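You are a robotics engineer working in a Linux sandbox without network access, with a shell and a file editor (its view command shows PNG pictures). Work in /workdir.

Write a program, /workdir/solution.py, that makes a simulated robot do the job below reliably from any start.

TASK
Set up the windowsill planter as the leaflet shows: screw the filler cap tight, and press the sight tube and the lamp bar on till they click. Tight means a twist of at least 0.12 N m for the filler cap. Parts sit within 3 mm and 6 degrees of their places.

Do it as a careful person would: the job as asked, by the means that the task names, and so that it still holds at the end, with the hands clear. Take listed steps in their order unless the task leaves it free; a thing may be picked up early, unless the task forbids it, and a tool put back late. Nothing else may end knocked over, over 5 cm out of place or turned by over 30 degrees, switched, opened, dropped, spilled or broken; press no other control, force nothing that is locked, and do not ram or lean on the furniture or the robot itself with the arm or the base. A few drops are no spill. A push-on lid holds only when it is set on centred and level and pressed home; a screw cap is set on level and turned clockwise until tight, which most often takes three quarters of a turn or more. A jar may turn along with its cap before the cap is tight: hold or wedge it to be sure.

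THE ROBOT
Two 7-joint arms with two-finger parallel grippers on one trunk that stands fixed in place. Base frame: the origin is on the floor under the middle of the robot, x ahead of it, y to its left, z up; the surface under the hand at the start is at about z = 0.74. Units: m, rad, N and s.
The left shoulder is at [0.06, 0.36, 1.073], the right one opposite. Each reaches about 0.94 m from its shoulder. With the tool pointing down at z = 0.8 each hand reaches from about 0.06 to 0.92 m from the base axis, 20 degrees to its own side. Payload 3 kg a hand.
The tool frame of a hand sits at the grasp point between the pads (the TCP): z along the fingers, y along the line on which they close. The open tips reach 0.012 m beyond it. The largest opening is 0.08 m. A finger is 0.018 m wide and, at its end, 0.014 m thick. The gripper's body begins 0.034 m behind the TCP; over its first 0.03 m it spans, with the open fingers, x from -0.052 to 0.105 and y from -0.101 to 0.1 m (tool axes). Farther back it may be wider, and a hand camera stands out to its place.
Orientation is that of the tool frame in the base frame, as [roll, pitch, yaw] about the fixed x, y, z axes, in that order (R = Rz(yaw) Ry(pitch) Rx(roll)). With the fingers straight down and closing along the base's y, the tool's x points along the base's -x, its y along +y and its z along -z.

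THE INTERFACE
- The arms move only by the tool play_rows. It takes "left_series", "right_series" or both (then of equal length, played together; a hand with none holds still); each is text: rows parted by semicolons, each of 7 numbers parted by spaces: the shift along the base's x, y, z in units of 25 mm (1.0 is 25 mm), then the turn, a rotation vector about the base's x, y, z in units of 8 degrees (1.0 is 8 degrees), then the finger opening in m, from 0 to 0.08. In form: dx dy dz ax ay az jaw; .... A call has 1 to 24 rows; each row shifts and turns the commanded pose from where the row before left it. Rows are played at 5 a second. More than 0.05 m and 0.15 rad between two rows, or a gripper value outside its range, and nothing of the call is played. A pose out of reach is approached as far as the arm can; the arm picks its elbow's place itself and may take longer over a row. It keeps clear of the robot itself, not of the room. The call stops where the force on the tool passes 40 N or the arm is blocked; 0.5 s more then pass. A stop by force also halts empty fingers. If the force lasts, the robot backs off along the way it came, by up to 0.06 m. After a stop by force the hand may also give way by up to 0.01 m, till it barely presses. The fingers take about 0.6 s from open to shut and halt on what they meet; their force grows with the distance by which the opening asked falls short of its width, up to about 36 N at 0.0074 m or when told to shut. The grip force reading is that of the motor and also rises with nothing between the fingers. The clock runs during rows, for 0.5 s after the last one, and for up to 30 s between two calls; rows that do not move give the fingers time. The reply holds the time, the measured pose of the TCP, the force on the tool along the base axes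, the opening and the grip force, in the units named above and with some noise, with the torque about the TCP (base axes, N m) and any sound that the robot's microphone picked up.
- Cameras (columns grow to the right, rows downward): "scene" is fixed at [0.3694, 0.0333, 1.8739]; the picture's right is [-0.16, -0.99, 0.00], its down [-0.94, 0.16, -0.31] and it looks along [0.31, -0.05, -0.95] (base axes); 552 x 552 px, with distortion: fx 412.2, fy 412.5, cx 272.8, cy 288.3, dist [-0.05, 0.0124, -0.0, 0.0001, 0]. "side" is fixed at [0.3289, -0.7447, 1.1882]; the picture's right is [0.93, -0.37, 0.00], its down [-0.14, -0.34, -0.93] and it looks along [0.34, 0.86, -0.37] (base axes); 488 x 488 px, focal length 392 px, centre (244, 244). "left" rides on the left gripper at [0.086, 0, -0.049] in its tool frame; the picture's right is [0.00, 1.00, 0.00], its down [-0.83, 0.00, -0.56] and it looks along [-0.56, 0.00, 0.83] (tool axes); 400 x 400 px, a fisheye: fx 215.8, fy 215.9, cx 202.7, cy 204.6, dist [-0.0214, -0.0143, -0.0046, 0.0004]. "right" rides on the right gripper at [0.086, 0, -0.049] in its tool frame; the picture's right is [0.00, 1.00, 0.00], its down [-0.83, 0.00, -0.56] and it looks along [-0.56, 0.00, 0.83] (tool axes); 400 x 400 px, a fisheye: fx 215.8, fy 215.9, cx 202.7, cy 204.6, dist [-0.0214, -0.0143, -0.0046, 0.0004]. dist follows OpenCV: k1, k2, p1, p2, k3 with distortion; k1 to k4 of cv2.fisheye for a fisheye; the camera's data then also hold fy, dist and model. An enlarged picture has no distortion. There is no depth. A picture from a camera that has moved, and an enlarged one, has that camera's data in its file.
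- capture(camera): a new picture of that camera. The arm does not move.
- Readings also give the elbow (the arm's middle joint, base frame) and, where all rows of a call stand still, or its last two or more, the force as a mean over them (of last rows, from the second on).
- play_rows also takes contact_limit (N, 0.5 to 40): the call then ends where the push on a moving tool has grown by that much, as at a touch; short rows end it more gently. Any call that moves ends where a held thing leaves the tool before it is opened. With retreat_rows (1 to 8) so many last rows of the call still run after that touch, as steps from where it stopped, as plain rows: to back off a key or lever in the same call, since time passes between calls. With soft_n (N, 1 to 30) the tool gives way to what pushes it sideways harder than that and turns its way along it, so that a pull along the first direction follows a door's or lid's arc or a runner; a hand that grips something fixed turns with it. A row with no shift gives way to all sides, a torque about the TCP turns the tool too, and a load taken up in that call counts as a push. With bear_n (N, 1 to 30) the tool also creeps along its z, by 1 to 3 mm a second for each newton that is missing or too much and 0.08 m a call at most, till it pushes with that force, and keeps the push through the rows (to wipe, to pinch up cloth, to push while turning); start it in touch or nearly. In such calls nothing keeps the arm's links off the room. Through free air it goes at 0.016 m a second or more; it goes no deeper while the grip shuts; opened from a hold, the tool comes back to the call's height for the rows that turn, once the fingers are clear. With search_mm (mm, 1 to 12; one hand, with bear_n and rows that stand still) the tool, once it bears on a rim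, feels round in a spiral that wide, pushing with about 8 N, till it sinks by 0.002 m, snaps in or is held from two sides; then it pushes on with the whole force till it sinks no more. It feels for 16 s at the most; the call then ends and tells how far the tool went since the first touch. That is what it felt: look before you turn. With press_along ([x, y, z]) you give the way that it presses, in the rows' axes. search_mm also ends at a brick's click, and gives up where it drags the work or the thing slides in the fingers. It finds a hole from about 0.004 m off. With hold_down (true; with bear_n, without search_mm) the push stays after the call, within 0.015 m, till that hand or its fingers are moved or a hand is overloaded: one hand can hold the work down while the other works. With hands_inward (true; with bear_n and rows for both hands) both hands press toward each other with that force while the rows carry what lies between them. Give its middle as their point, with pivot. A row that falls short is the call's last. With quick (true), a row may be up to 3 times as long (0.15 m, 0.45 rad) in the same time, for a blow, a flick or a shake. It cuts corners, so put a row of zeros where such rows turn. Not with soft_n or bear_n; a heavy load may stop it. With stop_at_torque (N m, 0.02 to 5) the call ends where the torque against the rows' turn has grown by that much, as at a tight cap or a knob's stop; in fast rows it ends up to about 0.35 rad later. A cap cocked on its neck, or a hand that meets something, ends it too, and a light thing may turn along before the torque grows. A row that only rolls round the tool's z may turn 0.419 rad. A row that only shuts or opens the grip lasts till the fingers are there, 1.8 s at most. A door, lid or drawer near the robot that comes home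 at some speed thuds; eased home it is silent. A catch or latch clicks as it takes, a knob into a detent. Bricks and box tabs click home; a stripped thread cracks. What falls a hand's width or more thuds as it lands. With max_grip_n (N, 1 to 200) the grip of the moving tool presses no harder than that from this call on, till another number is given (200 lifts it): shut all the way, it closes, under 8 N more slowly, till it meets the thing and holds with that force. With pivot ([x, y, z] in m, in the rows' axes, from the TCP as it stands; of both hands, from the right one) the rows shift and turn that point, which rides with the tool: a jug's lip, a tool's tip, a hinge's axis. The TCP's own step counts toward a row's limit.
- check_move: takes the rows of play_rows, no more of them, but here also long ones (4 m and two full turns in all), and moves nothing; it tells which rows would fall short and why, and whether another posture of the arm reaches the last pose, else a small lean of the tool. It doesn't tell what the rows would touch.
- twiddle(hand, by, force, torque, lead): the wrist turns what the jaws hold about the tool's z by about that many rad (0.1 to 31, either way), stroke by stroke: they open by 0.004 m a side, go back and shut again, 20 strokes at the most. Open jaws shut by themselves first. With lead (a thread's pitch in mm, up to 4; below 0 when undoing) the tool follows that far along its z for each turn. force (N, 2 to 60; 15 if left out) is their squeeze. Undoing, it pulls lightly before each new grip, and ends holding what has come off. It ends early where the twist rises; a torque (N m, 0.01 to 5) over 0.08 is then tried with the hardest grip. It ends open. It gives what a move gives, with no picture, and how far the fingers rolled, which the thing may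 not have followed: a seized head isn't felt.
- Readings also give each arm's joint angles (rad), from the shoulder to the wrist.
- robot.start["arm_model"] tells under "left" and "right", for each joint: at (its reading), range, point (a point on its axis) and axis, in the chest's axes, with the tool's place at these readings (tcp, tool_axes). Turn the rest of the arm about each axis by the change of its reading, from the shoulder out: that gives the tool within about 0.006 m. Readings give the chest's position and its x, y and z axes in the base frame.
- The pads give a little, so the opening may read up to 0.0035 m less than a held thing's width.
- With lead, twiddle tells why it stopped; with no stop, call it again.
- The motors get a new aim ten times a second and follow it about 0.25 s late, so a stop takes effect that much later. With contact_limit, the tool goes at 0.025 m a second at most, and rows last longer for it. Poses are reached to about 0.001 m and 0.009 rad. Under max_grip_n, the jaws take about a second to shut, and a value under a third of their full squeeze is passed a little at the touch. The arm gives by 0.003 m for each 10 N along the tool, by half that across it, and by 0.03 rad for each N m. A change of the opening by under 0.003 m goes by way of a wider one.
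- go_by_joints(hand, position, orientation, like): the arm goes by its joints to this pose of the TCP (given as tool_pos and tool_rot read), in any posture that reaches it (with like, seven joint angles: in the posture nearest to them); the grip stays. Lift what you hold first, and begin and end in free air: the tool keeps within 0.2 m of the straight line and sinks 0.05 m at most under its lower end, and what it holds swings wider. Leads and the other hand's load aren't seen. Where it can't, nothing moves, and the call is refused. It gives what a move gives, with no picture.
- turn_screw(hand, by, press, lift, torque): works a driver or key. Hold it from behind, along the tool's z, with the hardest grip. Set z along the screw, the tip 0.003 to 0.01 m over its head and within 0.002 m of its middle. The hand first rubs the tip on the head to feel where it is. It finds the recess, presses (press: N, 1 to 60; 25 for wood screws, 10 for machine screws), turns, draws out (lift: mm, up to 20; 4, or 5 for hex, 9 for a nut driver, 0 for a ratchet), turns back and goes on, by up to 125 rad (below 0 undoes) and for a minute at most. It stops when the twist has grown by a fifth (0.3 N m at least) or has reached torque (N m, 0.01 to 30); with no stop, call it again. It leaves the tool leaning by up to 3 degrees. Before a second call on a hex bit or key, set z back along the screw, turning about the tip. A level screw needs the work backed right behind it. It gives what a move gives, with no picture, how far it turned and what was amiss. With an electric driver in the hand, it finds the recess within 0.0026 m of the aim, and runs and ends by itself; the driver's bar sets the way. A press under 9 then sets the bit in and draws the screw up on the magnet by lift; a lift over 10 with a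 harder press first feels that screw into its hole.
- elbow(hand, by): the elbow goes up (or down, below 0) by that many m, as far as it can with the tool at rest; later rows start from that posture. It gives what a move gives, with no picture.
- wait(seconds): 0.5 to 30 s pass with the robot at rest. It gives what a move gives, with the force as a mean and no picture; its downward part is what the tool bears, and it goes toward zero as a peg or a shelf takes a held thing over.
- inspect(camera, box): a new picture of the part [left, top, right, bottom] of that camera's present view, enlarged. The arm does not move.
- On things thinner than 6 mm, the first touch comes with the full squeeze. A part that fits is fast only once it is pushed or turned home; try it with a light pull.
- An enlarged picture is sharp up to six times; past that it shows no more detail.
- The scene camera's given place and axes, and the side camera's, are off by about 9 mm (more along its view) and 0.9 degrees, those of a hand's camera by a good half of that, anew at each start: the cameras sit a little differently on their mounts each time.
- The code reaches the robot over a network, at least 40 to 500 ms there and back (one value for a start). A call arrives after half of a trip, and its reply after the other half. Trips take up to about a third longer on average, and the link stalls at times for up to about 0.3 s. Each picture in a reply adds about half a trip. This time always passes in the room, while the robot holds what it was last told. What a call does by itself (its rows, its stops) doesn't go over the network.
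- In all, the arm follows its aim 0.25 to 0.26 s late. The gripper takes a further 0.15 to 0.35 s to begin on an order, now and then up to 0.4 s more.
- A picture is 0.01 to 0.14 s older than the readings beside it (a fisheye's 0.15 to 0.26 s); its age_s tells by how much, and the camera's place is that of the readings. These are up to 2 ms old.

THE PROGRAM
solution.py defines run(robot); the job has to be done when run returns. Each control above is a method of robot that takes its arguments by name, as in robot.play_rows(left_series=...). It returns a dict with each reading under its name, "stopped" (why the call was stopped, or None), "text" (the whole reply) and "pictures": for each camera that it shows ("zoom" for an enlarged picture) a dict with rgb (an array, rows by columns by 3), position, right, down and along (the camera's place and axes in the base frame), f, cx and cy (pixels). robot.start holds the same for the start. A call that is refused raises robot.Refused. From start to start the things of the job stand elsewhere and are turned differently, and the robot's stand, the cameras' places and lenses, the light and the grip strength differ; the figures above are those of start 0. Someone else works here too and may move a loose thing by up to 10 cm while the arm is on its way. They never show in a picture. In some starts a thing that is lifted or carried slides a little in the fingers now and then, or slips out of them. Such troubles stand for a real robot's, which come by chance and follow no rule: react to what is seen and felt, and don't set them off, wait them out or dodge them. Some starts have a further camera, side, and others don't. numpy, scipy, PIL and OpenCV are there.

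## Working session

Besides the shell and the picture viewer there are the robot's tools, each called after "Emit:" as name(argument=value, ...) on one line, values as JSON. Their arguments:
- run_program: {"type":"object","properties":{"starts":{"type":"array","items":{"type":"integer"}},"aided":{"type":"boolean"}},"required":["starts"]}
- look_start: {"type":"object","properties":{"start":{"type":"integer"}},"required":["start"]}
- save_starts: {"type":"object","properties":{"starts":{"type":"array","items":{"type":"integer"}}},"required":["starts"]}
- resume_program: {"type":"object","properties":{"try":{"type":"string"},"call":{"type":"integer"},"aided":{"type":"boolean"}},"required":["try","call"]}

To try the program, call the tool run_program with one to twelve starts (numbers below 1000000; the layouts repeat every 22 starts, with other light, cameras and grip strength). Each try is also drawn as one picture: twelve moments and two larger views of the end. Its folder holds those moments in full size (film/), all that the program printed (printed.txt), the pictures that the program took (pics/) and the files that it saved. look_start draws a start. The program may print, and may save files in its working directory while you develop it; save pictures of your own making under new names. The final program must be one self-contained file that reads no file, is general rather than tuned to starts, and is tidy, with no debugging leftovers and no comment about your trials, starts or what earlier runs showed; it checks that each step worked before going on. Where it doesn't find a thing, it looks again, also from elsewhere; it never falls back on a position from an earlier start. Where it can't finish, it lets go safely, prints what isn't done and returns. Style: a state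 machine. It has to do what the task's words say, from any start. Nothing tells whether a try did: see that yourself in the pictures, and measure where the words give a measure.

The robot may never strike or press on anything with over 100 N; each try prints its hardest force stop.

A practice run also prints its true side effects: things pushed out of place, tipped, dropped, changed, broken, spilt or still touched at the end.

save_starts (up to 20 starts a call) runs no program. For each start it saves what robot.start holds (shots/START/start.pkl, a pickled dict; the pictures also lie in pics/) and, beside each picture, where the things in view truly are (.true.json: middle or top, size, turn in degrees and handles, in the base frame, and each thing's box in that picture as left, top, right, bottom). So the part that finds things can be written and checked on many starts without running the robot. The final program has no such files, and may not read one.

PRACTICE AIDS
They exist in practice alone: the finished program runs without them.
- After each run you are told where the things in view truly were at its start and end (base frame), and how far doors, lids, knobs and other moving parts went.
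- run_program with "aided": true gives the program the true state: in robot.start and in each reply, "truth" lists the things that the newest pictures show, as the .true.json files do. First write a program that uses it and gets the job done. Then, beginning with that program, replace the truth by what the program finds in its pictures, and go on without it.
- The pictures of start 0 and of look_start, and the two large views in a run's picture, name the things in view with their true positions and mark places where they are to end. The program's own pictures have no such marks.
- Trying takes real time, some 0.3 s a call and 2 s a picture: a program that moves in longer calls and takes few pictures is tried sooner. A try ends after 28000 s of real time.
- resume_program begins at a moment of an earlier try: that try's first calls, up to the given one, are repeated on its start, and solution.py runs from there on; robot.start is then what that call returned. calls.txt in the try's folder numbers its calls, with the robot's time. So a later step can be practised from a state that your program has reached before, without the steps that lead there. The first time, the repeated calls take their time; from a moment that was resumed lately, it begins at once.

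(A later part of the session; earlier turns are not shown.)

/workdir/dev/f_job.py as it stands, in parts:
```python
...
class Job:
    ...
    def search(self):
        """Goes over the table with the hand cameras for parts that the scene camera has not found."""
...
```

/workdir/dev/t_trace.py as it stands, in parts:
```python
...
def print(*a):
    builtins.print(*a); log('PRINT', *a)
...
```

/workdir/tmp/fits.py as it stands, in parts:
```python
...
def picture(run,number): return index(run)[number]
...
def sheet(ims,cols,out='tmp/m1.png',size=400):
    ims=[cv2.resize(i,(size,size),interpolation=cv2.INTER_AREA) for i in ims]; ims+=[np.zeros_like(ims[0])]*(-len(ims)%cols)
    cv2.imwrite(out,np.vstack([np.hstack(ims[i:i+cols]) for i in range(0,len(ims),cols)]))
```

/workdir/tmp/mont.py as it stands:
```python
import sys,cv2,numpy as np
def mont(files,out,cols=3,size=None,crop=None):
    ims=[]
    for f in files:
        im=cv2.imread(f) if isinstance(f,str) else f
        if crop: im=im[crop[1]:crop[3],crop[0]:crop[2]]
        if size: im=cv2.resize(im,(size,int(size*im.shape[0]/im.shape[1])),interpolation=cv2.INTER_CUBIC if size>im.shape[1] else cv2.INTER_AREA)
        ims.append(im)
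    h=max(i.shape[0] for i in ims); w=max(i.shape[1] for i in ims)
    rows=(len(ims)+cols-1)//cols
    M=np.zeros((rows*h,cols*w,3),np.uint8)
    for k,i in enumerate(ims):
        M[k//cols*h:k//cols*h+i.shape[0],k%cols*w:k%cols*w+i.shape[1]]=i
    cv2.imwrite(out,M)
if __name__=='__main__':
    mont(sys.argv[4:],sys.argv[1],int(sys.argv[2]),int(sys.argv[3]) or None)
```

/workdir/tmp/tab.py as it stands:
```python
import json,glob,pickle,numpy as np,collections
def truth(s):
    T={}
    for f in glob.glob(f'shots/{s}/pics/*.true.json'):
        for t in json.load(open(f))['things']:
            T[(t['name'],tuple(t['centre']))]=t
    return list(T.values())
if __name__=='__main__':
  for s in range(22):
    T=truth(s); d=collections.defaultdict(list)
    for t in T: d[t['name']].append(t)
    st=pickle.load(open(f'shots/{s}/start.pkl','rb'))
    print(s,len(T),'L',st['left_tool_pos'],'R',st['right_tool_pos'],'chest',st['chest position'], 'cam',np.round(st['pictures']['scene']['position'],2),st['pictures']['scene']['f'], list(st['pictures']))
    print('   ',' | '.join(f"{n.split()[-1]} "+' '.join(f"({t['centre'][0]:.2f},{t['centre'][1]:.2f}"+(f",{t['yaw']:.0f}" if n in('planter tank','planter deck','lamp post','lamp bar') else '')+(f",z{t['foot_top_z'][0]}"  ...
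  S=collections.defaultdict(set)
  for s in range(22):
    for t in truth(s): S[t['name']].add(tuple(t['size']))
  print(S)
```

```bash
cd /workdir; sed -n '43,112p' runs/025_start68/log.txt | cut -c1-170 | grep -v "fit refresh"; echo; awk '$1>=72 && $1<=78' runs/025_start68/calls.log | cut -c1-220
```

```text
  EXC Trouble('the deck has left the fingers') ['pick:1510', 'feel_held:1379']
PRINT Setback: the deck has left the fingers
recover t=211 #77 cpu 41 deck
survey t=215 #79 cpu 41 deck
  found leaf(0.85,0.08) yell(0.67,0.42) blue(0.67,-0.23) wall(1.04,0.00) deck(0.67,0.47) bar(0.66,-0.30) pot(0.41,0.27) pot(0.63,0.32) pot(0.78,0.15) cap(0.56,0.34) dome(
calibrate t=219 #87 cpu 49 deck
  mount left [ 3.5  1.5  1.5  4.6  4.2 -1.9] drift [-3.2 -4.4  0. ] err [ 1.6 -1.   0.5] tilt 0.0/0 yaw -0.0
search t=219 #87 cpu 49 deck
scout t=219 #87 cpu 49 deck
   fit c_refresh    post     #[89] sup 0.89 n[169] moved [-0.   3.2 -0.7] err [ 2.2  0.7 -2.2] tilt 0.0/0 yaw 1.3
choose t=236 #89 cpu 49 deck
  plan deck left worth 2.59 at 0.670,0.468 h 0.00 lean -0.00 -> h -1.57 open 26 
   fit c_refresh    deck     #[92] sup 0.94 n[161] moved [-3.2 -1.3  1.2] err [-0.2 -0.3 -0.8] tilt 0.0/0 yaw 0.2
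  plan deck left worth 2.74 at 0.667,0.467 h 0.00 lean -0.00 -> h -1.57 open 26 
pick t=247 #92 cpu 50 deck
   fit c_pick       deck     #[94, 92] sup 0.61 n[109, 161] moved [-0.  0.  0.] err [-3.3 29.8 -0.8] tilt 0.0/0 yaw 0.2
     #97 the force on the tool changed by as much as was asked; the commanded p   F [-0.5 -0.4  0. ] z0.7800
  EXC Trouble("stopped in row 9 (left hand): the force on the tool changed by as much as was asked; the commanded pose now lies on the row's line, as far along as the too
PRINT Setback: stopped in row 9 (left hand): the force on the tool changed by as much as was asked; the commanded pose now lies on the row's line, as far along as the too
recover t=258 #97 cpu 51 deck
survey t=260 #98 cpu 51 deck
  found leaf(0.85,0.08) yell(0.67,0.42) blue(0.67,-0.23) wall(1.04,0.00) deck(0.67,0.44) bar(0.66,-0.30) pot(0.41,0.27) pot(0.63,0.32) pot(0.78,0.15) cap(0.56,0.34) dome(
calibrate t=264 #106 cpu 58 deck
  mount left [ 3.5  1.5  1.5  4.6  4.2 -1.9] drift [-3.2 -4.4  0. ] err [ 1.6 -1.   0.5] tilt 0.0/0 yaw -0.0
search t=264 #106 cpu 58 deck
scout t=264 #106 cpu 58 deck
   fit c_refresh    post     #[108] sup 0.88 n[169] moved [-0.5  3.  -0.8] err [ 1.7  0.5 -2.3] tilt 0.0/0 yaw 3.4
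choose t=281 #108 cpu 59 deck
  plan deck left worth 2.99 at 0.672,0.438 h 0.00 lean -0.00 -> h -1.57 open 26 
   fit c_refresh    deck     #[111] sup 0.91 n[159] moved [-2.2 -1.1  1.6] err [-0.2 -0.1 -0.4] tilt 0.0/0 yaw -0.1
  plan deck left worth 3.14 at 0.670,0.437 h -0.00 lean -0.00 -> h -1.57 open 26 
pick t=292 #111 cpu 60 deck
   fit c_pick       deck     #[113, 111] sup 0.84 n[109, 159] moved [ 0.   0.  -0.1] err [-0.1 -0.1 -0.5] tilt 0.0/0 yaw -0.1
  width 11.7
align t=307 #118 cpu 61 deck
   fit measure_tank tank     #[121] sup 0.89 n[123] moved [-1.7  1.8  0.7] err [-0.   0.8  1.2] tilt 0.0/0 yaw 0.2
   fit see_held     deck     #[123] sup 0.95 n[85] moved [ 0.7 -0.3 -0.2] err [-0.1 -0.  -0.5] tilt 0.2/0 yaw 0.4
   held moved [-0.3  0.7  0.2] turn 0.4 w 11.7 err [-0.1 -0.  -0.5] tilt 0.2/0 yaw 0.4
   fit measure_tank tank     #[121, 123] sup 0.89 n[123, 6] moved [-0.   0.   0.7] err [-0.   0.9  1.2] tilt 0.0/0 yaw 0.2
     #127 the force on the tool changed by as much as was asked; the commanded p   F [-1.1  0.7  1.2] z0.8253
     #128 the force on the tool changed by as much as was asked; the commanded p   F [ 0.9  0.1 -0.1] z0.8253
  sink short 6.1 try 0 off [ 0.9 -0.9] F [ 0.9  0.1 -0.1]
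align t=332 #129 cpu 62 deck
     #130 the held thing left the tool; the commanded pose is now the measured o   F [-0.5  0.7  0.2] z0.9467
  EXC Trouble('stopped in row 7 (left hand): the held thing left the tool; the commanded pose is now the measured one') ['align:1553', 'travel:1369', 'move:819']
PRINT Setback: stopped in row 7 (left hand): the held thing left the tool; the commanded pose is now the measured one
recover t=334 #130 cpu 62 deck
survey t=338 #132 cpu 62 deck
  found leaf(0.85,0.08) yell(0.67,0.42) blue(0.67,-0.23) wall(1.04,0.00) deck(0.67,0.08) bar(0.66,-0.30) pot(0.41,0.27) pot(0.63,0.32) pot(0.78,0.15) cap(0.56,0.34) dome(
calibrate t=342 #140 cpu 69 deck
  mount left [ 3.5  1.5  1.5  4.6  4.2 -1.9] drift [-3.2 -4.4  0. ] err [334.5 162.6   0.5] tilt 0.0/0 yaw -3.2
search t=342 #140 cpu 69 deck
scout t=342 #140 cpu 69 deck
   fit c_refresh    post     #[142] sup 0.83 n[166] moved [ 1.3  3.1 -1.7] err [ 3.5  0.6 -3.2] tilt 0.0/0 yaw 0.2
choose t=359 #142 cpu 70 deck
  EXC Trouble('no hand can get at the deck') ['choose:1473']
PRINT Setback: no hand can get at the deck

72 202.7 real 1.5 go<move<settle<_settled l rows 2 [664.9 497.7 811.8] h -0.00 F [0.6 0.9 0. ] M [0.02, -0.01, -0.02] w 25.6  
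73 204.0 real 2.0 go<move<settle<_settled l rows 2 [666.5 497.2 812. ] h -0.00 F [-0.7 -1.3  0.3] M [0.0, 0.0, -0.02] w 25.6  
74 206.8 real 1.7 go<move<pick<state l rows 9 [667.7 497.7 772.6] h -0.00 F [ 0.   0.2 -0.5] M [-0.02, 0.0, -0.03] w 25.6  
75 208.1 real 1.3 go<move<settle<_settled l rows 2 [667.6 497.8 768.7] h -0.00 F [-0.1  0.1 -0.2] M [0.0, 0.01, -0.01] w 25.6  
76 209.4 real 1.5 set_jaw<pick<state<run l rows 1 [667.5 497.8 768.5] h 0.01 F [ 0.1 -0.4  0.5] M [-0.02, -0.1, -0.01] w 12.0  
77 211.4 real 2.8 go<move<pick<state l rows 5 [667.9 497.1 815.9] h 0.00 F [ 0.5 -0.4  0.4] M [0.0, -0.01, -0.03] w 0.0  
78 212.9 real 1.1 set_jaw<put_back<recover<state l rows 1 [668.  496.8 816. ] h 0.00 F [ 0.4  0.  -0.6] M [-0.01, 0.0, 0.0] w 5.9  
```

```bash
cd /workdir; sed -n '278,300p' runs/025_start72/log.txt | cut -c1-190 | grep -v "fit refresh"; echo; grep -B14 -A4 "lower.*changed by as much" runs/025_start72/calls.log | tail -32 | cut -c1-200;  echo; awk '$1>=201 && $1<=207' runs/025_start69/calls.log | cut -c1-220
```

```text
  sink short 15.7 try 0 off [ 1.1 -1.2] F [ 0.1  0.8 -0.3]
align t=837 #451 cpu 107 post
   fit measure_tank tank     #[453] sup 0.90 n[31] moved [-1.   1.4  1.1] err [0.4 1.9 1.6] tilt 0.0/0 yaw 0.0
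   fit see_held     post     #[455] sup 0.85 n[227] moved [-1.7  0.9 -3.1] err [ 0.4  0.3 12.3] tilt 1.1/2 yaw -0.0
   fit see_held     post     #[455] sup 0.88 n[219] moved [-19.9   0.8  -8.4] err [0.6 0.3 7.9] tilt 0.5/2 yaw -0.1
   fit see_held     post     #[455] sup 0.83 n[221] moved [16.3  1.   0.3] err [ 0.7  0.2 16.9] tilt 2.5/2 yaw -0.0
   fit see_held     post     #[455] sup 0.82 n[216] moved [-34.9   0.6  -6.6] err [ 1.8  0.3 12.8] tilt 2.5/2 yaw -0.1
   fit see_held     post     #[455] sup 0.57 n[226] moved [19.1 -0.2 -5.6] err [-4.9 -0.2 13.4] tilt 9.0/2 yaw -0.3
   held moved [2.9 0.9 2.1] turn 0.8 w 14.9 err [ 0.4  0.3 12.3] tilt 1.1/2 yaw -0.0
   fit measure_tank tank     #[453, 455] sup 0.90 n[31, 28] moved [0.  0.1 0.6] err [0.4 2.  1.1] tilt 0.0/0 yaw 0.0
     #459 the force on the tool changed by as much as was asked; the commanded p   F [ 0.1 -0.6  2.1] z0.9922
  sink short 58.7 try 1 off [ 0.4 -2.5] F [ 0.1 -0.6  2.1]
align t=850 #460 cpu 110 post
   fit measure_tank tank     #[462] sup 0.90 n[31] moved [-0.6  0.4  1.2] err [-0.2  2.4  1.7] tilt 0.0/0 yaw 0.1
   fit see_held     post     #[464] sup 0.90 n[223] moved [-3.1 -0.8 -8. ] err [1.  0.2 3. ] tilt 1.0/2 yaw 0.7
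   fit see_held     post     #[464] sup 0.90 n[223] moved [-23.7  -0.9  -9.1] err [1.  0.2 3. ] tilt 0.9/2 yaw 0.7
   held moved [ 6.5 -0.7  5.7] turn 0.9 w 15.0 err [1.  0.2 3. ] tilt 1.0/2 yaw 0.7
   fit measure_tank tank     #[462, 464] sup 0.88 n[31, 27] moved [-0.  -0.   1.2] err [-0.2  2.4  1.7] tilt 0.0/0 yaw 0.1
     #466 the force on the tool changed by as much as was asked; the commanded p   F [ 0.1 -0.7 -0.6] z1.0024
  EXC Trouble("stopped in row 3 (right hand): the force on the tool changed by as much as was asked; the commanded pose now lies on the row's line, as far along as the tool got") ['lower:157
PRINT Setback: stopped in row 3 (right hand): the force on the tool changed by as much as was asked; the commanded pose now lies on the row's line, as far along as the tool got
recover t=858 #466 cpu 112 post
     #469 the force on the tool changed by as much as was asked; the commanded p   F [-0.3  0.3 -0.7] z0.9694

433 805.1 real 3.2 go<move<travel<go_to_see r rows 16 [ 776.4 -297.5 1005.7] h -0.05 F [-0.1 -0.2 -0.1] M [0.02, -0.02, -0.02] w 30.0  
--
   settled in 1 goal [ 811.7 -298.4  966.8] err [-0.3 -0.1 -0. ] rot [-0.9  6.1 -5.2]
438 813.2 real 1.7 go<move<pick<state r rows 9 [ 811.8 -298.7  928.2] h -0.08 F [0.1 0.1 0.4] M [0.01, 0.03, -0.02] w 30.0  
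439 814.1 real 0.7 go<move<settle<_settled r rows 2 [ 811.9 -298.5  924.8] h -0.08 F [ 0.8 -0.8  1. ] M [-0.02, 0.01, -0.03] w 30.0  
   settled in 1 goal [ 811.7 -298.4  922.8] err [ 0.2 -0.1  2. ] rot [-0.9  6.1 -5.2]
440 815.3 real 1.0 set_jaw<pick<state<run r rows 1 [ 811.9 -298.5  924.9] h -0.08 F [-0.8  0.7 -0.1] M [0.02, -0.01, 0.03] w 15.9  
441 816.9 real 1.6 go<move<pick<state r rows 5 [ 810.9 -297.6  972.2] h -0.08 F [ 0.5  0.  -1.2] M [0.0, -0.01, 0.01] w 14.9  
442 821.9 real 4.7 go<move<travel<align r rows 22 [ 770.7   84.2 1032.6] h 0.01 F [ 0.2 -0.4 -0.6] M [0.01, -0.02, -0.01] w 14.9  
443 821.9 real 1.4 align<state<run<run capture
444 824.5 real 3.7 go<move<travel<align r rows 8 [771.3  86.3 990.8] h 0.01 F [ 0.1  0.5 -0.1] M [-0.13, -0.05, 0.0] w 14.9  
445 824.5 real 2.0 align<state<run<run capture
446 827.8 real 7.5 go<move<settle<_settled r rows 3 [773.8  84.8 983.5] h 0.01 F [ 0.2 -0.1 -0.2] M [0.04, -0.06, 0.0] w 14.9  
447 828.8 real 2.7 go<move<settle<_settled r rows 2 [773.8  85.3 983.9] h 0.01 F [-0.2  0.2 -0.7] M [0.07, 0.0, 0.01] w 14.9  
448 829.8 real 3.0 go<move<settle<_settled r rows 2 [773.8  84.5 983.9] h 0.02 F [0.  0.7 0.3] M [0.09, 0.03, -0.01] w 14.9  
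   settled in 3 goal [773.9  84.6 983.4] err [-0.5 -1.2  0.5] rot [-5.9  2.6  5.5]
449 834.2 real 11.1 go<sink<_sunk<lower r rows 24 [774.1  84.4 946.1] h 0.02 F [ 0.3 -0.7  1. ] M [0.0, -0.03, -0.02] w 14.9 stopped in row 19 (right hand): the force on the tool changed by as much as
450 835.3 real 3.3 go<sink<_sunk<lower r rows 8 [774.1  84.5 946.1] h 0.02 F [ 0.1  0.8 -0.3] M [-0.03, -0.03, -0.01] w 14.9 stopped in row 3 (right hand): the force on the tool changed by as much as 
451 837.1 real 5.2 go<move<lower<state r rows 6 [774.9  83.9 991.7] h 0.02 F [-0.7  0.  -0.4] M [0.01, 0.0, 0.0] w 14.9  
452 839.3 real 2.8 go<move<travel<align r rows 8 [ 774.1   84.1 1031.2] h 0.01 F [-0.7 -0.5 -0.7] M [-0.02, -0.04, 0.0] w 14.9  
453 839.3 real 1.3 align<state<run<run capture
454 842.0 real 4.0 go<move<travel<align r rows 8 [773.1  85.6 993.3] h 0.01 F [-0.8  0.3  4.5] M [0.01, 0.04, 0.0] w 14.9  
455 842.0 real 1.4 align<state<run<run capture
456 845.4 real 8.3 go<move<settle<_settled r rows 3 [771.6  86.5 993.4] h 0.01 F [0.6 0.3 9.9] M [0.0, -0.02, -0.01] w 14.9  
457 846.6 real 3.5 go<move<settle<_settled r rows 3 [772.4  86.7 993. ] h 0.01 F [ 0.2  0.6 17.1] M [-0.01, 0.01, 0.0] w 14.9  
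458 847.8 real 4.1 go<move<settle<_settled r rows 3 [772.3  85.8 992.1] h 0.01 F [ 1.7  0.8 24.8] M [0.01, -0.02, -0.02] w 15.0  
   settled in 3 goal [772.   86.2 986.5] err [ 1.2 -0.4  5.6] rot [-0.2 -4.8  3.3]
459 848.8 real 3.7 go<sink<_sunk<lower r rows 24 [772.6  84.8 992.2] h 0.01 F [ 0.1 -0.6  2.1] M [0.03, -0.02, -0.01] w 15.0 stopped in row 3 (right hand): the force on the tool changed by as much as 
460 849.6 real 1.8 go<move<lower<state r rows 1 [772.2  84.6 994.3] h 0.00 F [ 0.4 -0.5 -0.4] M [0.04, -0.02, -0.01] w 15.0  
461 851.8 real 2.8 go<move<travel<align r rows 8 [ 771.2   86.9 1034.3] h 0.00 F [-0.2  0.6 -0.1] M [-0.03, -0.01, 0.03] w 15.0  
462 851.8 real 1.3 align<state<run<run capture
463 854.6 real 5.2 go<move<travel<align r rows 8 [ 770.1   88.7 1004.1] h 0.01 F [ 1.5 -0.2 15.7] M [-0.04, 0.07, 0.03] w 15.0  

201 443.1 real 1.4 pick<state<run<run inspect
202 445.1 real 1.4 go<move<settle<_settled l rows 2 [463.9 137.4 825.1] h -0.52 F [ 1.   0.4 -0.5] M [-0.01, -0.02, -0.01] w 43.9  
203 447.7 real 2.2 go<move<pick<state l rows 9 [463.7 137.3 784.9] h -0.52 F [-0.7  0.3  0. ] M [0.0, 0.02, 0.0] w 43.9  
204 449.0 real 1.1 go<move<settle<_settled l rows 2 [464.  137.4 781.3] h -0.52 F [-0.2 -0.9 -0.8] M [-0.03, 0.02, -0.03] w 43.9  
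205 450.9 real 1.7 set_jaw<pick<state<run l rows 1 [463.9 138.1 780.7] h -0.52 F [-0.7  0.8  0.8] M [0.02, -0.01, 0.0] w 30.0  
206 452.7 real 2.5 go<move<pick<state l rows 5 [464.1 137.5 829.4] h -0.52 F [ 0.3 -0.1 -0.4] M [0.06, 0.04, -0.02] w 0.0  
207 454.1 real 1.1 set_jaw<put_back<recover<state l rows 1 [464.  137.4 829.2] h -0.52 F [-0.1  0.1  0.8] M [-0.03, 0.04, -0.02] w 5.9  
```

```bash
cd /workdir; for d in runs/0{1[5-9],2[0-5]}_start*; do [ -f $d/log.txt ] || continue; e=$(grep -c "^pick t" $d/log.txt); ev=$(grep -E "EXC.*(left the|not between|not seen in the fingers)" $d/log.txt | sed -E "s/.*Trouble\(.//; s/stopped in row [0-9]+ \((left|right) hand\): //; s/; the comm.*measured one//; s/:[0-9]+//g" | cut -c1-60 | head -3 | tr '\n' '|'); sl=$(grep "held moved" $d/log.txt | python3 -c "
import sys,re
o=[]
for l in sys.stdin:
    m=re.search(r'\[([^\]]*)\] turn ([\d.]+) w ([\d.]+)',l)
    if not m: continue
    v=[float(x) for x in m.group(1).split()]
    if max(map(abs,v))>3.5 or float(m.group(2))>4: o.append('%s t%s w%s'%(v,m.group(2),m.group(3)))
print(' '.join(o[:3]))"); echo "$(basename $d) picks $e $ev $sl"; done | awk 'NF>3'; ls -d runs/0{1[5-9],2[0-5]}_start* | wc -l; cat runs/0{1[5-9],2[0-5]}_start*/log.txt | grep -c "^pick t"
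```

```text
024_start51 picks 11 the held thing left the tool') ['align', 'travel', 'move']|the seedling is not between the pads') ['pick', 'feel_part']|the seedling is not between the pads') ['align', 'travel', '| 
025_start68 picks 4 the deck has left the fingers') ['pick', 'feel_held']|the held thing left the tool') ['align', 'travel', 'move']| 
025_start69 picks 4 the tube has left the fingers') ['pick', 'feel_held']| 
025_start72 picks 15  [-1.5, 0.4, 4.7] t1.2 w13.6 [-3.0, -0.3, 4.1] t1.7 w14.9 [6.5, -0.7, 5.7] t0.9 w15.0
025_start74 picks 2 the held thing left the tool') ['align', 'travel', 'move']| 
025_start78 picks 16  [-0.4, -1.3, 4.0] t0.5 w13.1 [-3.6, 0.4, 5.8] t4.2 w21.5
42
334
```

```bash
cd /workdir; ls runs/025_start69 runs/025_start69/film; sed -n '79,140p' runs/025_start69/log.txt | cut -c1-150 | grep -v "fit refresh" | head -30; cat runs/025_start69/printed.txt | head -5; cat tmp/lib.py | head -60
```

```text
runs/025_start69:
calls.log
calls.txt
film
film.png
fits.pkl
log.txt
pics
printed.txt
solution.py

runs/025_start69/film:
00_0s.png
01_78s.png
02_162s.png
03_227s.png
04_366s.png
05_516s.png
06_696s.png
07_855s.png
08_1008s.png
09_1144s.png
10_1308s.png
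11_1398s.png
  EXC Trouble('the tube has left the fingers') ['pick:1510', 'feel_held:1379']
PRINT Setback: the tube has left the fingers
recover t=453 #206 cpu 48 tube
survey t=456 #208 cpu 48 tube
  found leaf(0.85,0.03) yell(0.66,0.38) blue(0.66,-0.29) wall(1.04,0.00) bar(0.66,-0.35) pot(0.81,0.09) pot(0.74,0.31) pot(0.59,0.28) dome(0.49,-0.03)
calibrate t=460 #216 cpu 56 tube
  mount left [ 3.7  0.  -1.   3.3 -5.9 -5.3] drift [17.8  0.5  0. ] err [-0.3  0.2  0.5] tilt 0.0/0 yaw -1.3
search t=460 #216 cpu 56 tube
scout t=460 #216 cpu 56 tube
   fit c_refresh    post     #[218] sup 0.88 n[171] moved [ 1.9  0.1 -0.3] err [ 1.5  0.2 -1.8] tilt 0.0/0 yaw 1.2
choose t=476 #218 cpu 57 tube
  plan tube right worth 3.09 at 0.722,-0.521 h -0.17 lean -0.00 -> h 0.71 open 44 
   fit c_refresh    tube     #[220] sup 0.53 n[101] moved [ 2.8  0.5 -2.7] err [ 265.9 -636.4    9.3] tilt 0.0/90
  EXC Trouble('the tube is not where it was') ['approach:1483', 'refresh:1266', 'confirm:1255']
PRINT Setback: the tube is not where it was
recover t=482 #220 cpu 58 tube
survey t=485 #221 cpu 58 tube
  found leaf(0.85,0.03) yell(0.66,0.39) blue(0.66,-0.29) wall(1.04,0.00) bar(0.66,-0.35) pot(0.81,0.09) pot(0.74,0.31) pot(0.59,0.28) dome(0.49,-0.03)
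calibrate t=489 #229 cpu 66 tube
  mount right [-6.3  4.   0.  -2.9 -8.5 -1.2] drift [17.8  0.5  0. ] err [-0.3  0.2  0.5] tilt 0.0/0 yaw -1.3
search t=489 #229 cpu 66 tube
scout t=489 #229 cpu 66 tube
   fit c_refresh    post     #[231] sup 0.90 n[174] moved [1.  0.1 0.3] err [ 0.6  0.2 -1.2] tilt 0.0/0 yaw 1.5
choose t=505 #231 cpu 66 tube
  plan tube right worth 3.09 at 0.530,-0.382 h 0.00 lean -0.00 -> h 0.71 open 44 
   fit c_refresh    tube     #[233] sup 0.40 n[101] moved [-14.4 -12.4   0.7] err [  57.1 -510.2   12.7] tilt 0.0/90
  EXC Trouble('the tube is not where it was') ['approach:1483', 'refresh:1266', 'confirm:1255']
PRINT Setback: the tube is not where it was
recover t=510 #233 cpu 67 tube
survey t=513 #234 cpu 67 tube
Setback: the tube has left the fingers
Setback: the tube is not where it was
Setback: the tube is not where it was
Setback: the tube is not where it was
Setback: no tube is to be seen
import pickle,glob,json,sys,time,os
os.chdir('/workdir'); sys.path.insert(0,'tmp')
from mont import mont
for _f in sorted(glob.glob('dev/[a-f]_*.py')): exec(compile(open(_f).read(),_f,'exec'))
np.set_printoptions(suppress=True,precision=2,linewidth=170)
SETS={22:'019',34:'020',36:'020',38:'020',43:'020'}
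def data(s):
    D=pickle.load(open(f'runs/{SETS[s]}_start{s}/data.pkl','rb'))
    for d in D: d['pic']['rgb']=cv2.imdecode(d['jpg'],1)
    return D
def load(f):
    d=json.load(open(f[:-4]+'.json')); d['rgb']=cv2.imread(f)[:,:,::-1].copy(); return d
def kind_of(t): return t['name'].split()[-1]
def true_frame(t):
    f=upright(*t['centre'][:2],t['foot_top_z'][0],np.radians(t['yaw']))
    return f@Frame(vec(0,-.0126,0)) if kind_of(t)=='tank' else f
def draw(v,items,k=2):
    im=cv2.resize(v.rgb[:,:,::-1].astype(np.uint8),None,fx=k,fy=k,interpolation=cv2.INTER_CUBIC)
    for solids,f in items:
        for u in outline(v,solids,f)[1]: cv2.circle(im,tuple(np.round(((u+.5)*k-.5)*16).astype(int).tolist()),10,(0,255,255),-1,cv2.LINE_AA,4)
    return im
def views_of(ds,mount=np.zeros(6)):
    out=[]
    for d in ds:
        v=View(d['pic'],mount); v.screens=[(s,Frame(*d['tool'])@BACKWARD) for s in finger_blocks(round(1000*d["width"]))+HAND_BODY]; out.append(v)
    return out
def calib(D,hand,show=False):
    tank=[true_frame(t) for t in D[0]['truth'] if kind_of(t)=='tank'][0]
    V=views_of([d for d in D if d['tag']=='cal' and d['hand']==hand]); S=SHAPES['tank']; fs=[]
    for v in V:
        f,sc=match(v,S,tank,each_of(freedoms(.02,.02,yaw=.05))); f,su=refine([v],S,f,freedoms(.01,.01,.01,.02,.02,.05)); fs.append(f)
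    m=np.zeros(6); f,su=refine(V,S,fs[0].raised(TABLE-fs[0].p[2]) if 0 else upright(*fs[0].p[:2],TABLE,fs[0].yaw),freedoms(.02,.02,yaw=.05),fs,m)
    if show: print(hand,'mount',m*1000,'tank err',(f.p-tank.p)*1000,'yaw %.2f'%np.degrees(f.yaw),'sup %.2f'%su)
    return m,f,V
def mounts(s):
    fn=f'tmp/mount{s}.pkl'
    if not os.path.exists(fn):
        D=data(s); S=SHAPES['tank']; out={}
        tank=[true_frame(t) for t in D[0]['truth'] if kind_of(t)=='tank'][0]
        for h in HANDS:
            m,f,V=calib(D,h)
            W=[v for v in views_of([d for d in D if d['tag']=='wide' and d['hand']==h],m) if len(outline(v,S,f)[0])>150]
            for _ in range(2): f,su=refine(V+W,S,f,freedoms(.02,.02,yaw=.05),None,m)
            out[h]=(m,f.p-tank.p)
        pickle.dump(out,open(fn,'wb'))
    return pickle.load(open(fn,'rb'))
def crop(v,f,S,size=400):
    px=outline(v,S,f)[1]
    if not len(px): return np.zeros((size,size,3),np.uint8)
    c=(px.min(0)+px.max(0))/2; r=(px.max(0)-px.min(0)).max()*.6+4; k=size/2/r
    M=np.array([[k,0,size/2-k*c[0]],[0,k,size/2-k*c[1]]]); im=cv2.warpAffine(v.rgb[:,:,::-1].astype(np.uint8),M,(size,size),flags=cv2.INTER_CUBIC)
    for u in px[::2]: cv2.circle(im,tuple(np.round((M@[*u,1])*16).astype(int).tolist()),12,(0,255,255),-1,cv2.LINE_AA,4)
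    return im
import tab
TILES=[22,34,36,38,43,25,26,27,29,37,41]
def folder(s): return f"runs/{'019' if s==22 else '020'}_start{s}"
def tiles(s): return [load(f) for f in sorted(glob.glob(folder(s)+'/pics/*_zoom.png'))[:6]]
def scene_of(s): return load(sorted(glob.glob(folder(s)+'/pics/*_scene.png'))[1])
def truth_of(s):
    if s in SETS: return data(s)[0]['truth']
```

```bash
cd /workdir; sed -n '25,75p' runs/025_start78/log.txt >/dev/null; grep -n "bar" runs/025_start78/log.txt | grep -v "found\|refresh" | cut -c1-170 | head -50
```

```text
260:choose t=842 #436 cpu 95 bar
261:  plan bar right worth 2.85 at 0.711,-0.397 h -1.57 lean 0.17 -> h 3.14 open 36 
263:  plan bar right worth 2.85 at 0.712,-0.397 h -1.57 lean 0.17 -> h 3.14 open 36 
264:pick t=849 #438 cpu 96 bar
265:   fit c_pick       bar      #[440, 438] sup 0.96 n[144, 227] moved [0.  0.5 0.8] err [-0.2 -0.7  0.7] tilt 0.0/0 yaw 0.2
267:align t=862 #447 cpu 97 bar
269:   fit see_held     bar      #[452] sup 0.89 n[75] moved [-2.4  0.   0.4] err [-3.1  0.   1.2] tilt 1.9/0 yaw 0.4
270:   fit see_held     bar      #[452] sup 0.89 n[74] moved [-1.3  0.  -4.6] err [-3.5 -0.   0.9] tilt 2.0/0 yaw 0.5
271:   fit see_held     bar      #[452] sup 0.60 n[112] moved [ 1.  -1.  -1.2] err [ 1.  -0.9 -5.1] tilt 7.2/0 yaw 0.8
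272:   fit see_held     bar      #[452] sup 0.91 n[75] moved [-0.9  0.  -9.8] err [-3.9 -0.1  0.7] tilt 2.2/0 yaw 0.4
278:align t=883 #457 cpu 99 bar
280:   fit see_held     bar      #[461] sup 0.94 n[78] moved [-2.4 -0.3 -6.4] err [-6.2  0.2 -1.8] tilt 4.0/6 yaw 0.5
286:align t=894 #465 cpu 100 bar
288:   fit see_held     bar      #[469] sup 0.92 n[78] moved [ 0.3 -0.1  0.2] err [-5.8 -0.7 -0.9] tilt 0.2/2 yaw 0.1
294:align t=906 #474 cpu 101 bar
296:   fit see_held     bar      #[478] sup 0.92 n[78] moved [0.6 0.  0.2] err [-6.1 -0.1 -0.6] tilt 0.3/2 yaw 0.2
302:align t=918 #484 cpu 102 bar
304:   fit see_held     bar      #[488] sup 0.92 n[77] moved [-0.6  0.  -0.1] err [-6.5 -0.6 -0.8] tilt 0.1/2 yaw 0.1
310:align t=931 #494 cpu 103 bar
312:   fit see_held     bar      #[498] sup 0.92 n[79] moved [ 0.2 -0.1 -0. ] err [-5.4 -0.5 -0.9] tilt 0.2/2 yaw 0.1
318:align t=941 #502 cpu 104 bar
320:   fit see_held     bar      #[506] sup 0.91 n[78] moved [ 0.1 -0.  -0.3] err [-6.2  0.1 -1.2] tilt 0.3/2 yaw 0.1
326:align t=953 #511 cpu 105 bar
328:   fit see_held     bar      #[515] sup 0.92 n[78] moved [0.2 0.2 0.5] err [-5.8 -0.3 -0.9] tilt 0.2/2 yaw 0.2
334:align t=964 #520 cpu 106 bar
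336:   fit see_held     bar      #[524] sup 0.92 n[78] moved [ 0.  -0.1 -0.1] err [-5.8 -0.1 -1.2] tilt 0.2/2 yaw 0.2
342:align t=976 #529 cpu 107 bar
344:   fit see_held     bar      #[533] sup 0.90 n[77] moved [-0.1 -0.   0.1] err [-5.6 -0.5 -0.6] tilt 0.4/2 yaw 0.3
345:   fit see_held     bar      #[533] sup 0.90 n[80] moved [ 1.  -0.2 -6.3] err [-5.9 -0.7 -1.6] tilt 2.9/2 yaw 0.1
346:   fit see_held     bar      #[533] sup 0.79 n[110] moved [ 0.7 -0.4 -2.6] err [-3.7 -0.9 -8.5] tilt 8.4/2 yaw 0.4
347:   fit see_held     bar      #[533] sup 0.66 n[78] moved [ -0.9  -0.5 -11.7] err [-8.6 -0.8 -1.5] tilt 5.5/2 yaw -0.0
348:   fit see_held     bar      #[533] sup 0.89 n[111] moved [ 2.8 -0.7  5.3] err [ 1.2 -1.2 -5.5] tilt 9.3/2 yaw 0.6
354:  EXC Trouble('the bar does not go in') ['lower:1588']
355:PRINT Setback: the bar does not go in
356:recover t=987 #537 cpu 108 bar
358:survey t=1006 #543 cpu 109 bar
360:calibrate t=1011 #551 cpu 116 bar
362:search t=1011 #551 cpu 116 bar
363:scout t=1011 #551 cpu 116 bar
364:choose t=1011 #551 cpu 116 bar
365:  plan bar right worth 2.87 at 0.704,-0.387 h 1.57 lean -0.25 -> h -0.01 open 36 
367:  plan bar right worth 2.87 at 0.710,-0.390 h 1.57 lean -0.25 -> h -0.01 open 36 
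368:pick t=1024 #553 cpu 117 bar
369:   fit c_pick       bar      #[555, 553] sup 0.97 n[214, 246] moved [ 0.1 -0.7  1.4] err [-0.1 -0.1 -0.3] tilt 0.0/0 yaw 0.2
371:align t=1037 #561 cpu 117 bar
373:   fit see_held     bar      #[565] sup 0.87 n[118] moved [-0.7  0.1  0. ] err [-1.  -0.3  1.1] tilt 1.0/2 yaw 0.2
374:   fit see_held     bar      #[565] sup 0.87 n[124] moved [-2.5  0.1  5. ] err [-0.9 -0.3  1.5] tilt 2.4/2 yaw 0.2
375:   fit see_held     bar      #[565] sup 0.92 n[121] moved [-1.7 -0.1 -6.8] err [-2.3 -0.5 -1. ] tilt 7.6/2 yaw 0.2
380:   fit see_seated   bar      #[576] sup 0.89 n[220] moved [-2.9 -0.2 -0.2] err [ 0.1 -0.7  0.6] tilt 0.7/1 yaw 0.4
```

```bash
cd /workdir; cat > tmp/sh1.py <<'E'
import sys; sys.path.insert(0,'/workdir/tmp')
from fits import *
ims=[]
for a in sys.argv[1:]:
    r,n=a.split(':'); run=r if '_' in r else '025_start'+r
    ims.append(cv2.imread(picture(run,int(n))))
sheet(ims,3,size=500)
E
cd tmp; python3 sh1.py 69:209 69:211 69:213 74:82 74:84 68:136; grep -n "capture\|inspect" ../runs/025_start69/calls.log | awk -F'[: ]' '$2>206 && $2<222 {printf "%s ", $2}'; grep -n "capture\|inspect" ../runs/025_start74/calls.log | awk -F'[: ]' '$2>78 && $2<100 {printf "%s ", $2}'
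```

```text
210 211 212 213 214 215 216 218 220 83 84 85 86 87 88 89 91 93 96 97 98 99 Traceback (most recent call last):
  File "/workdir/tmp/sh1.py", line 6, in <module>
    ims.append(cv2.imread(picture(run,int(n))))
                          ~~~~~~~^^^^^^^^^^^^
  File "/workdir/tmp/fits.py", line 10, in picture
    def picture(run,number): return index(run)[number]
                                    ~~~~~~~~~~^^^^^^^^
KeyError: 209
```

```bash
cd /workdir/tmp; python3 sh1.py 69:211 69:212 74:84 74:85 68:136 72:455 2>&1 | tail -1
```

```text
(no output)
```

View /workdir/tmp/m1.png

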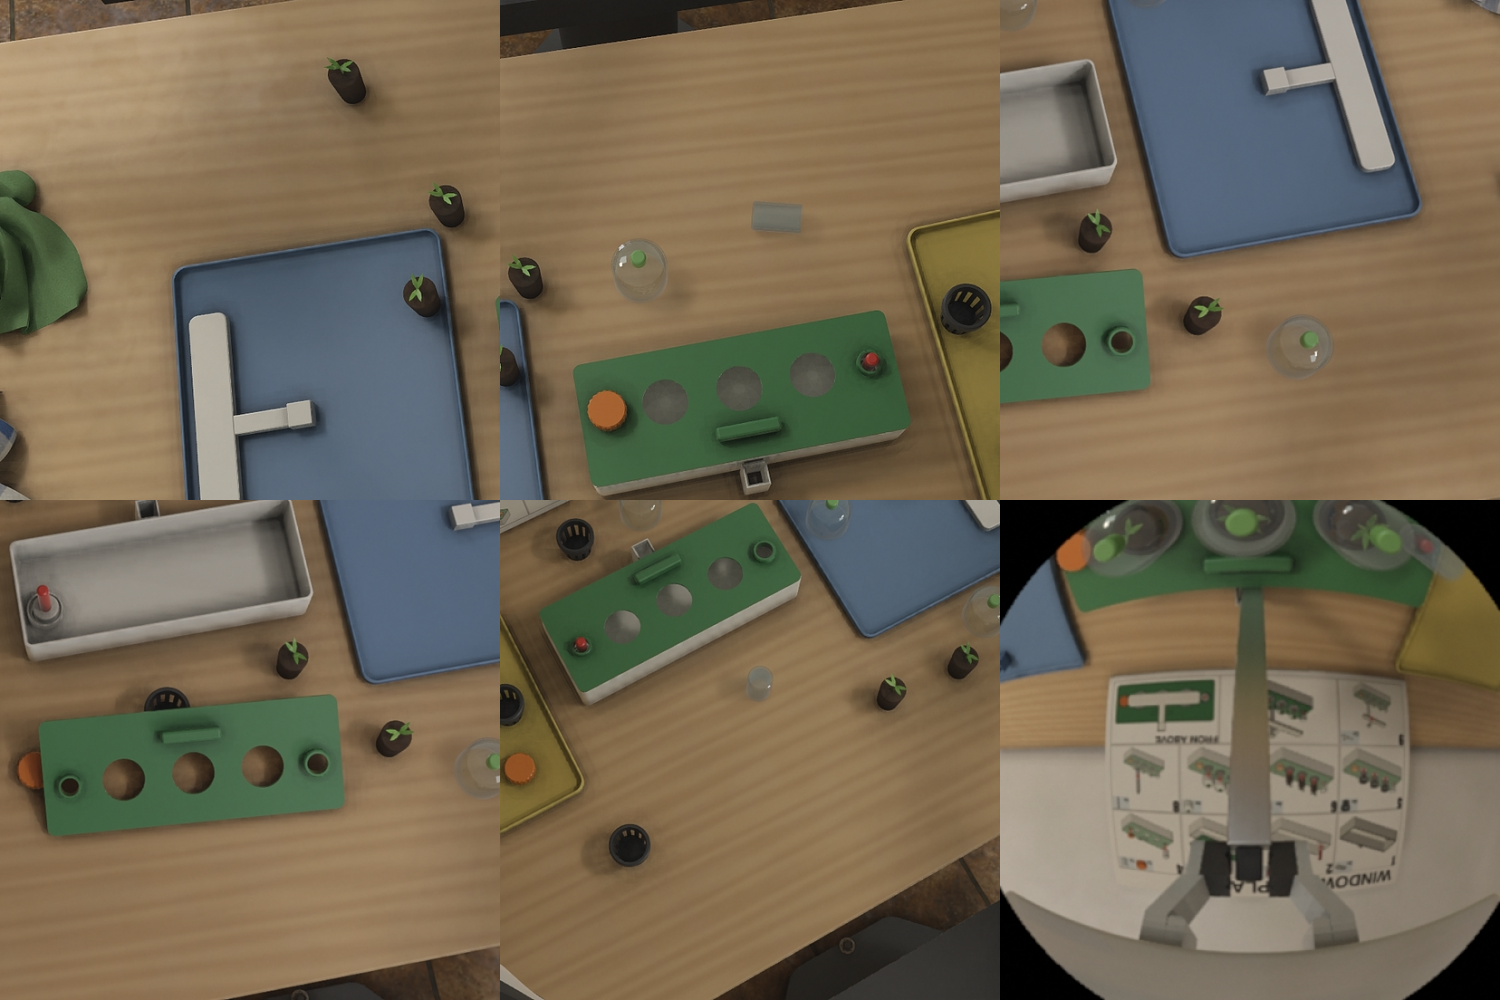

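```bash
cd /workdir; sed -n '266,277p' runs/025_start72/log.txt | cut -c1-150; sed -n '270,281p' runs/025_start76/log.txt | cut -c1-150; cat tmp/show.py; grep -n "left the tool" runs/024_start51/calls.log | cut -c1-200
```

```text
  width 14.9
align t=817 #441 cpu 105 post
   fit measure_tank tank     #[443] sup 0.94 n[31] moved [-0.2  1.4  0.8] err [0.5 1.9 1.3] tilt 0.0/0 yaw 0.1
   fit see_held     post     #[445] sup 0.81 n[225] moved [ 4.6 -0.2 -2.2] err [ 1.4 -0.1 15.9] tilt 1.5/0 yaw -0.2
   fit see_held     post     #[445] sup 0.81 n[226] moved [-15.1  -0.5  -3.2] err [ 1.2 -0.1 15.9] tilt 1.8/0 yaw -0.2
   fit see_held     post     #[445] sup 0.79 n[225] moved [16.2 -0.2 -3. ] err [ 0.3 -0.  16.2] tilt 2.8/0 yaw -0.2
   fit see_held     post     #[445] sup 0.81 n[225] moved [-33.5  -0.7  -9. ] err [ 1.5 -0.1 13.2] tilt 2.5/0 yaw -0.2
   fit see_held     post     #[445] sup 0.53 n[223] moved [20.2  2.  -5. ] err [-8.1  0.7 17. ] tilt 7.0/0 yaw 0.1
   held moved [-3.  -0.3  4.1] turn 1.7 w 14.9 err [ 1.4 -0.1 15.9] tilt 1.5/0 yaw -0.2
   fit measure_tank tank     #[443, 445] sup 0.88 n[31, 28] moved [ 0.9 -1.4 -1.3] err [ 1.4  0.5 -0.8] tilt 0.0/0 yaw 0.1
     #449 the force on the tool changed by as much as was asked; the commanded p   F [ 0.3 -0.7  1. ] z0.9461
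     #450 the force on the tool changed by as much as was asked; the commanded p   F [ 0.1  0.8 -0.3] z0.9461
align t=1017 #459 cpu 101 bar
   fit see_seat     post     #[461] sup 0.90 n[119] moved [-1.2 -0.6  0. ] err [1.2 1.1 0.5] tilt 0.4/0 yaw 0.0
   fit see_held     bar      #[463] sup 0.96 n[140] moved [-0.4 -0.2 -0.7] err [ 0.5  0.3 -0.5] tilt 2.7/0 yaw 0.1
   held moved [ 0.4 -0.2  0.7] turn 2.7 w 21.5 err [ 0.5  0.3 -0.5] tilt 2.7/0 yaw 0.1
   fit see_seat     post     #[461] sup 0.90 n[119] moved [-1.2 -0.6  0. ] err [1.2 1.1 0.5] tilt 0.4/0 yaw 0.0
  sink short -1.3 try 0 off [0.7 0.7] F [-0.7 -0.9  1.2]
     #466  snap  F [-0.1  0.6  5. ] z0.9505
   fit see_seated   bar      #[473] sup 0.96 n[250] moved [-4.1 -0.4  0.3] err [0.4 0.3 0.9] tilt 0.5/1 yaw 0.1
   fit measure_tank tank     #[475] sup 0.86 n[80] moved [-0.8 -4.4 -9.5] err [ 1.9 -2.4 -9. ] tilt 0.0/0 yaw 0.1
   fit see_seated   bar      #[476] sup 0.69 n[181] moved [-2.4  4.1 -0.5] err [1.3 0.5 0. ] tilt 0.9/1 yaw 0.1
  EXC Trouble('the bar is not seen in its seat') ['check:1649']
PRINT Setback: the bar is not seen in its seat
from fits import *
# show.py start:number[:who[:kind]] ...   (run prefix from RUN)
ims=[]
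for a in sys.argv[1:]:
    s,n,*rest=a.split(':'); run=os.environ.get('RUN','024')+'_start'+s
    g=get(run,int(n),*rest)
    if not g or (rest and rest[0]=='raw'): ims.append(cv2.imread(picture(run,int(n)))); continue
    vs,S,frame,ways,slack,out,f=g
    ims.append(cv2.resize(draw(vs[0],[(S,out)],2),(800,800)))
sheet(ims,min(len(ims),4),size=int(os.environ.get('SIZE',420)))
87:82 199.4 real 1.6 go<move<travel<align l rows 24 [665.  498.3 816. ] h 0.01 F [-0.8  0.2  0.3] M [-0.04, -0.08, -0.01] w 0.1 stopped in row 1 (left hand): the held thing left the tool; the commande
```

```bash
cd /workdir/tmp; RUN=025 SIZE=520 python3 show.py 78:452:see_held 78:565:see_held 72:445:see_held 76:475:measure_tank; grep -n "fit see_held\|held moved\|sink" ../runs/025_start76/log.txt | tail -3;  grep -h "fit see_seated   bar\|fit see_held     bar" ../runs/025_start{66,67,79,80,82,83}/log.txt | cut -c1-130
```

```text
272:   fit see_held     bar      #[463] sup 0.96 n[140] moved [-0.4 -0.2 -0.7] err [ 0.5  0.3 -0.5] tilt 2.7/0 yaw 0.1
273:   held moved [ 0.4 -0.2  0.7] turn 2.7 w 21.5 err [ 0.5  0.3 -0.5] tilt 2.7/0 yaw 0.1
275:  sink short -1.3 try 0 off [0.7 0.7] F [-0.7 -0.9  1.2]
   fit see_held     bar      #[463] sup 0.99 n[143] moved [-0.2 -0.3  0.6] err [-0.2  0.3  0.8] tilt 0.5/0 yaw 0.0
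   fit see_held     bar      #[485] sup 0.93 n[147] moved [-0.1 -0.1  0.4] err [-0.   0.2  0.7] tilt 0.8/1 yaw 0.1
   fit see_seated   bar      #[496] sup 0.95 n[250] moved [-2.8  0.   0.1] err [-0.2 -0.5  0.6] tilt 0.7/1 yaw -0.3
   fit see_held     bar      #[465] sup 0.92 n[73] moved [-2.3  0.6  0.7] err [-2.3  0.1  1.4] tilt 2.1/0 yaw -0.2
   fit see_held     bar      #[475] sup 0.92 n[74] moved [-0.7 -0.  -0.5] err [-3.6  0.3  0.8] tilt 0.2/2 yaw 0.1
   fit see_held     bar      #[483] sup 0.92 n[73] moved [-0.3  0.3 -0.5] err [-3.2  0.6 -0.3] tilt 2.2/3 yaw -0.7
   fit see_held     bar      #[492] sup 0.95 n[73] moved [-0.1 -0.1 -0.1] err [-3.5 -0.1  0.2] tilt 0.4/5 yaw 0.1
   fit see_held     bar      #[501] sup 0.93 n[73] moved [ 0.   0.1 -0.1] err [-3.3 -0.3 -0.6] tilt 0.0/5 yaw 0.2
   fit see_held     bar      #[510] sup 0.92 n[74] moved [-0.  -0.2  0. ] err [-4.   0.1 -0.8] tilt 0.2/5 yaw 0.2
   fit see_held     bar      #[519] sup 0.94 n[73] moved [ 0.1  0.1 -0. ] err [-3.1 -0.2 -0. ] tilt 0.5/5 yaw 0.1
   fit see_held     bar      #[528] sup 0.93 n[73] moved [-0.   0.1 -0. ] err [-3.7 -0.1 -0.5] tilt 0.3/5 yaw 0.0
   fit see_held     bar      #[539] sup 0.90 n[72] moved [-0.4  0.1  0.4] err [-3.7  0.2 -0.6] tilt 2.4/5 yaw 0.1
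   fit see_held     bar      #[539] sup 0.88 n[75] moved [ 1.8 -0.  -5.3] err [-3.4  0.2 -1.1] tilt 0.3/5 yaw 0.1
   fit see_held     bar      #[539] sup 0.88 n[73] moved [-2.9  0.1  5.5] err [-3.4  0.2 -0.3] tilt 2.5/5 yaw 0.1
   fit see_held     bar      #[539] sup 0.87 n[75] moved [ -2.3  -0.4 -14.9] err [-9.1 -0.2 -5.5] tilt 0.7/5 yaw 0.3
   fit see_held     bar      #[539] sup 0.63 n[110] moved [1.3 0.4 0.4] err [  2.6   0.4 -10.1] tilt 13.0/5 yaw -0.1
   fit see_held     bar      #[547] sup 0.88 n[72] moved [ 0.5 -0.1 -0.1] err [-3.5  0.4 -0. ] tilt 0.2/3 yaw 0.1
   fit see_held     bar      #[547] sup 0.88 n[72] moved [ 2.  -0.1 -5.6] err [-4.   0.4 -0.3] tilt 0.1/3 yaw 0.1
   fit see_held     bar      #[547] sup 0.87 n[68] moved [-2.2  0.1  5.4] err [-4.   0.4  0.5] tilt 2.7/3 yaw 0.1
   fit see_held     bar      #[547] sup 0.87 n[74] moved [ -2.4  -0.6 -15.6] err [-9.4  0.  -4.8] tilt 2.9/3 yaw 0.3
   fit see_held     bar      #[547] sup 0.72 n[101] moved [-2.2  0.8  3.8] err [-3.1  1.1 -6.2] tilt 17.1/3 yaw -0.3
   fit see_seated   bar      #[557] sup 0.83 n[121] moved [-3.9  0.8 -0.9] err [-0.9  0.2 -0.3] tilt 0.4/1 yaw 0.3
   fit see_seated   bar      #[560] sup 0.81 n[165] moved [-2.4  1.2  0.1] err [1.3 0.7 0.8] tilt 1.4/1 yaw 0.2
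   fit see_held     bar      #[614] sup 0.94 n[160] moved [-0.2 -0.4  0.1] err [0.6 0.5 0.5] tilt 0.9/1 yaw 0.3
   fit see_seated   bar      #[624] sup 0.97 n[249] moved [-2.9  0.2  0.5] err [0.3 0.3 0.9] tilt 0.9/1 yaw 0.3
   fit see_held     bar      #[446] sup 0.97 n[36] moved [-0.2 -0.5 -1.4] err [-0.6 -0.2 -0.1] tilt 0.1/1 yaw 0.7
   fit see_seated   bar      #[458] sup 0.84 n[128] moved [-4.4 -0.1 -0.8] err [-1.3 -0.9  0.3] tilt 0.7/1 yaw 0.5
   fit see_seated   bar      #[462] sup 0.82 n[183] moved [-3.   0.5 -0.7] err [ 0.  -0.2  0.4] tilt 0.5/1 yaw 0.3
   fit see_held     bar      #[469] sup 0.97 n[143] moved [-0.2  0.  -1.6] err [ 0.4 -0.9 -1. ] tilt 3.0/0 yaw -0.0
   fit see_seated   bar      #[478] sup 0.91 n[245] moved [-2.5  0.5  0.2] err [ 0.9 -0.6  0.8] tilt 0.7/1 yaw -0.1
   fit see_held     bar      #[528] sup 0.92 n[121] moved [-0.   0.1  0.1] err [-0.2 -0.4  0.7] tilt 0.8/0 yaw 0.4
   fit see_seated   bar      #[540] sup 0.88 n[214] moved [-0.7 -0.2  0.1] err [-0.4 -0.4  0.8] tilt 0.6/1 yaw -0.0
```

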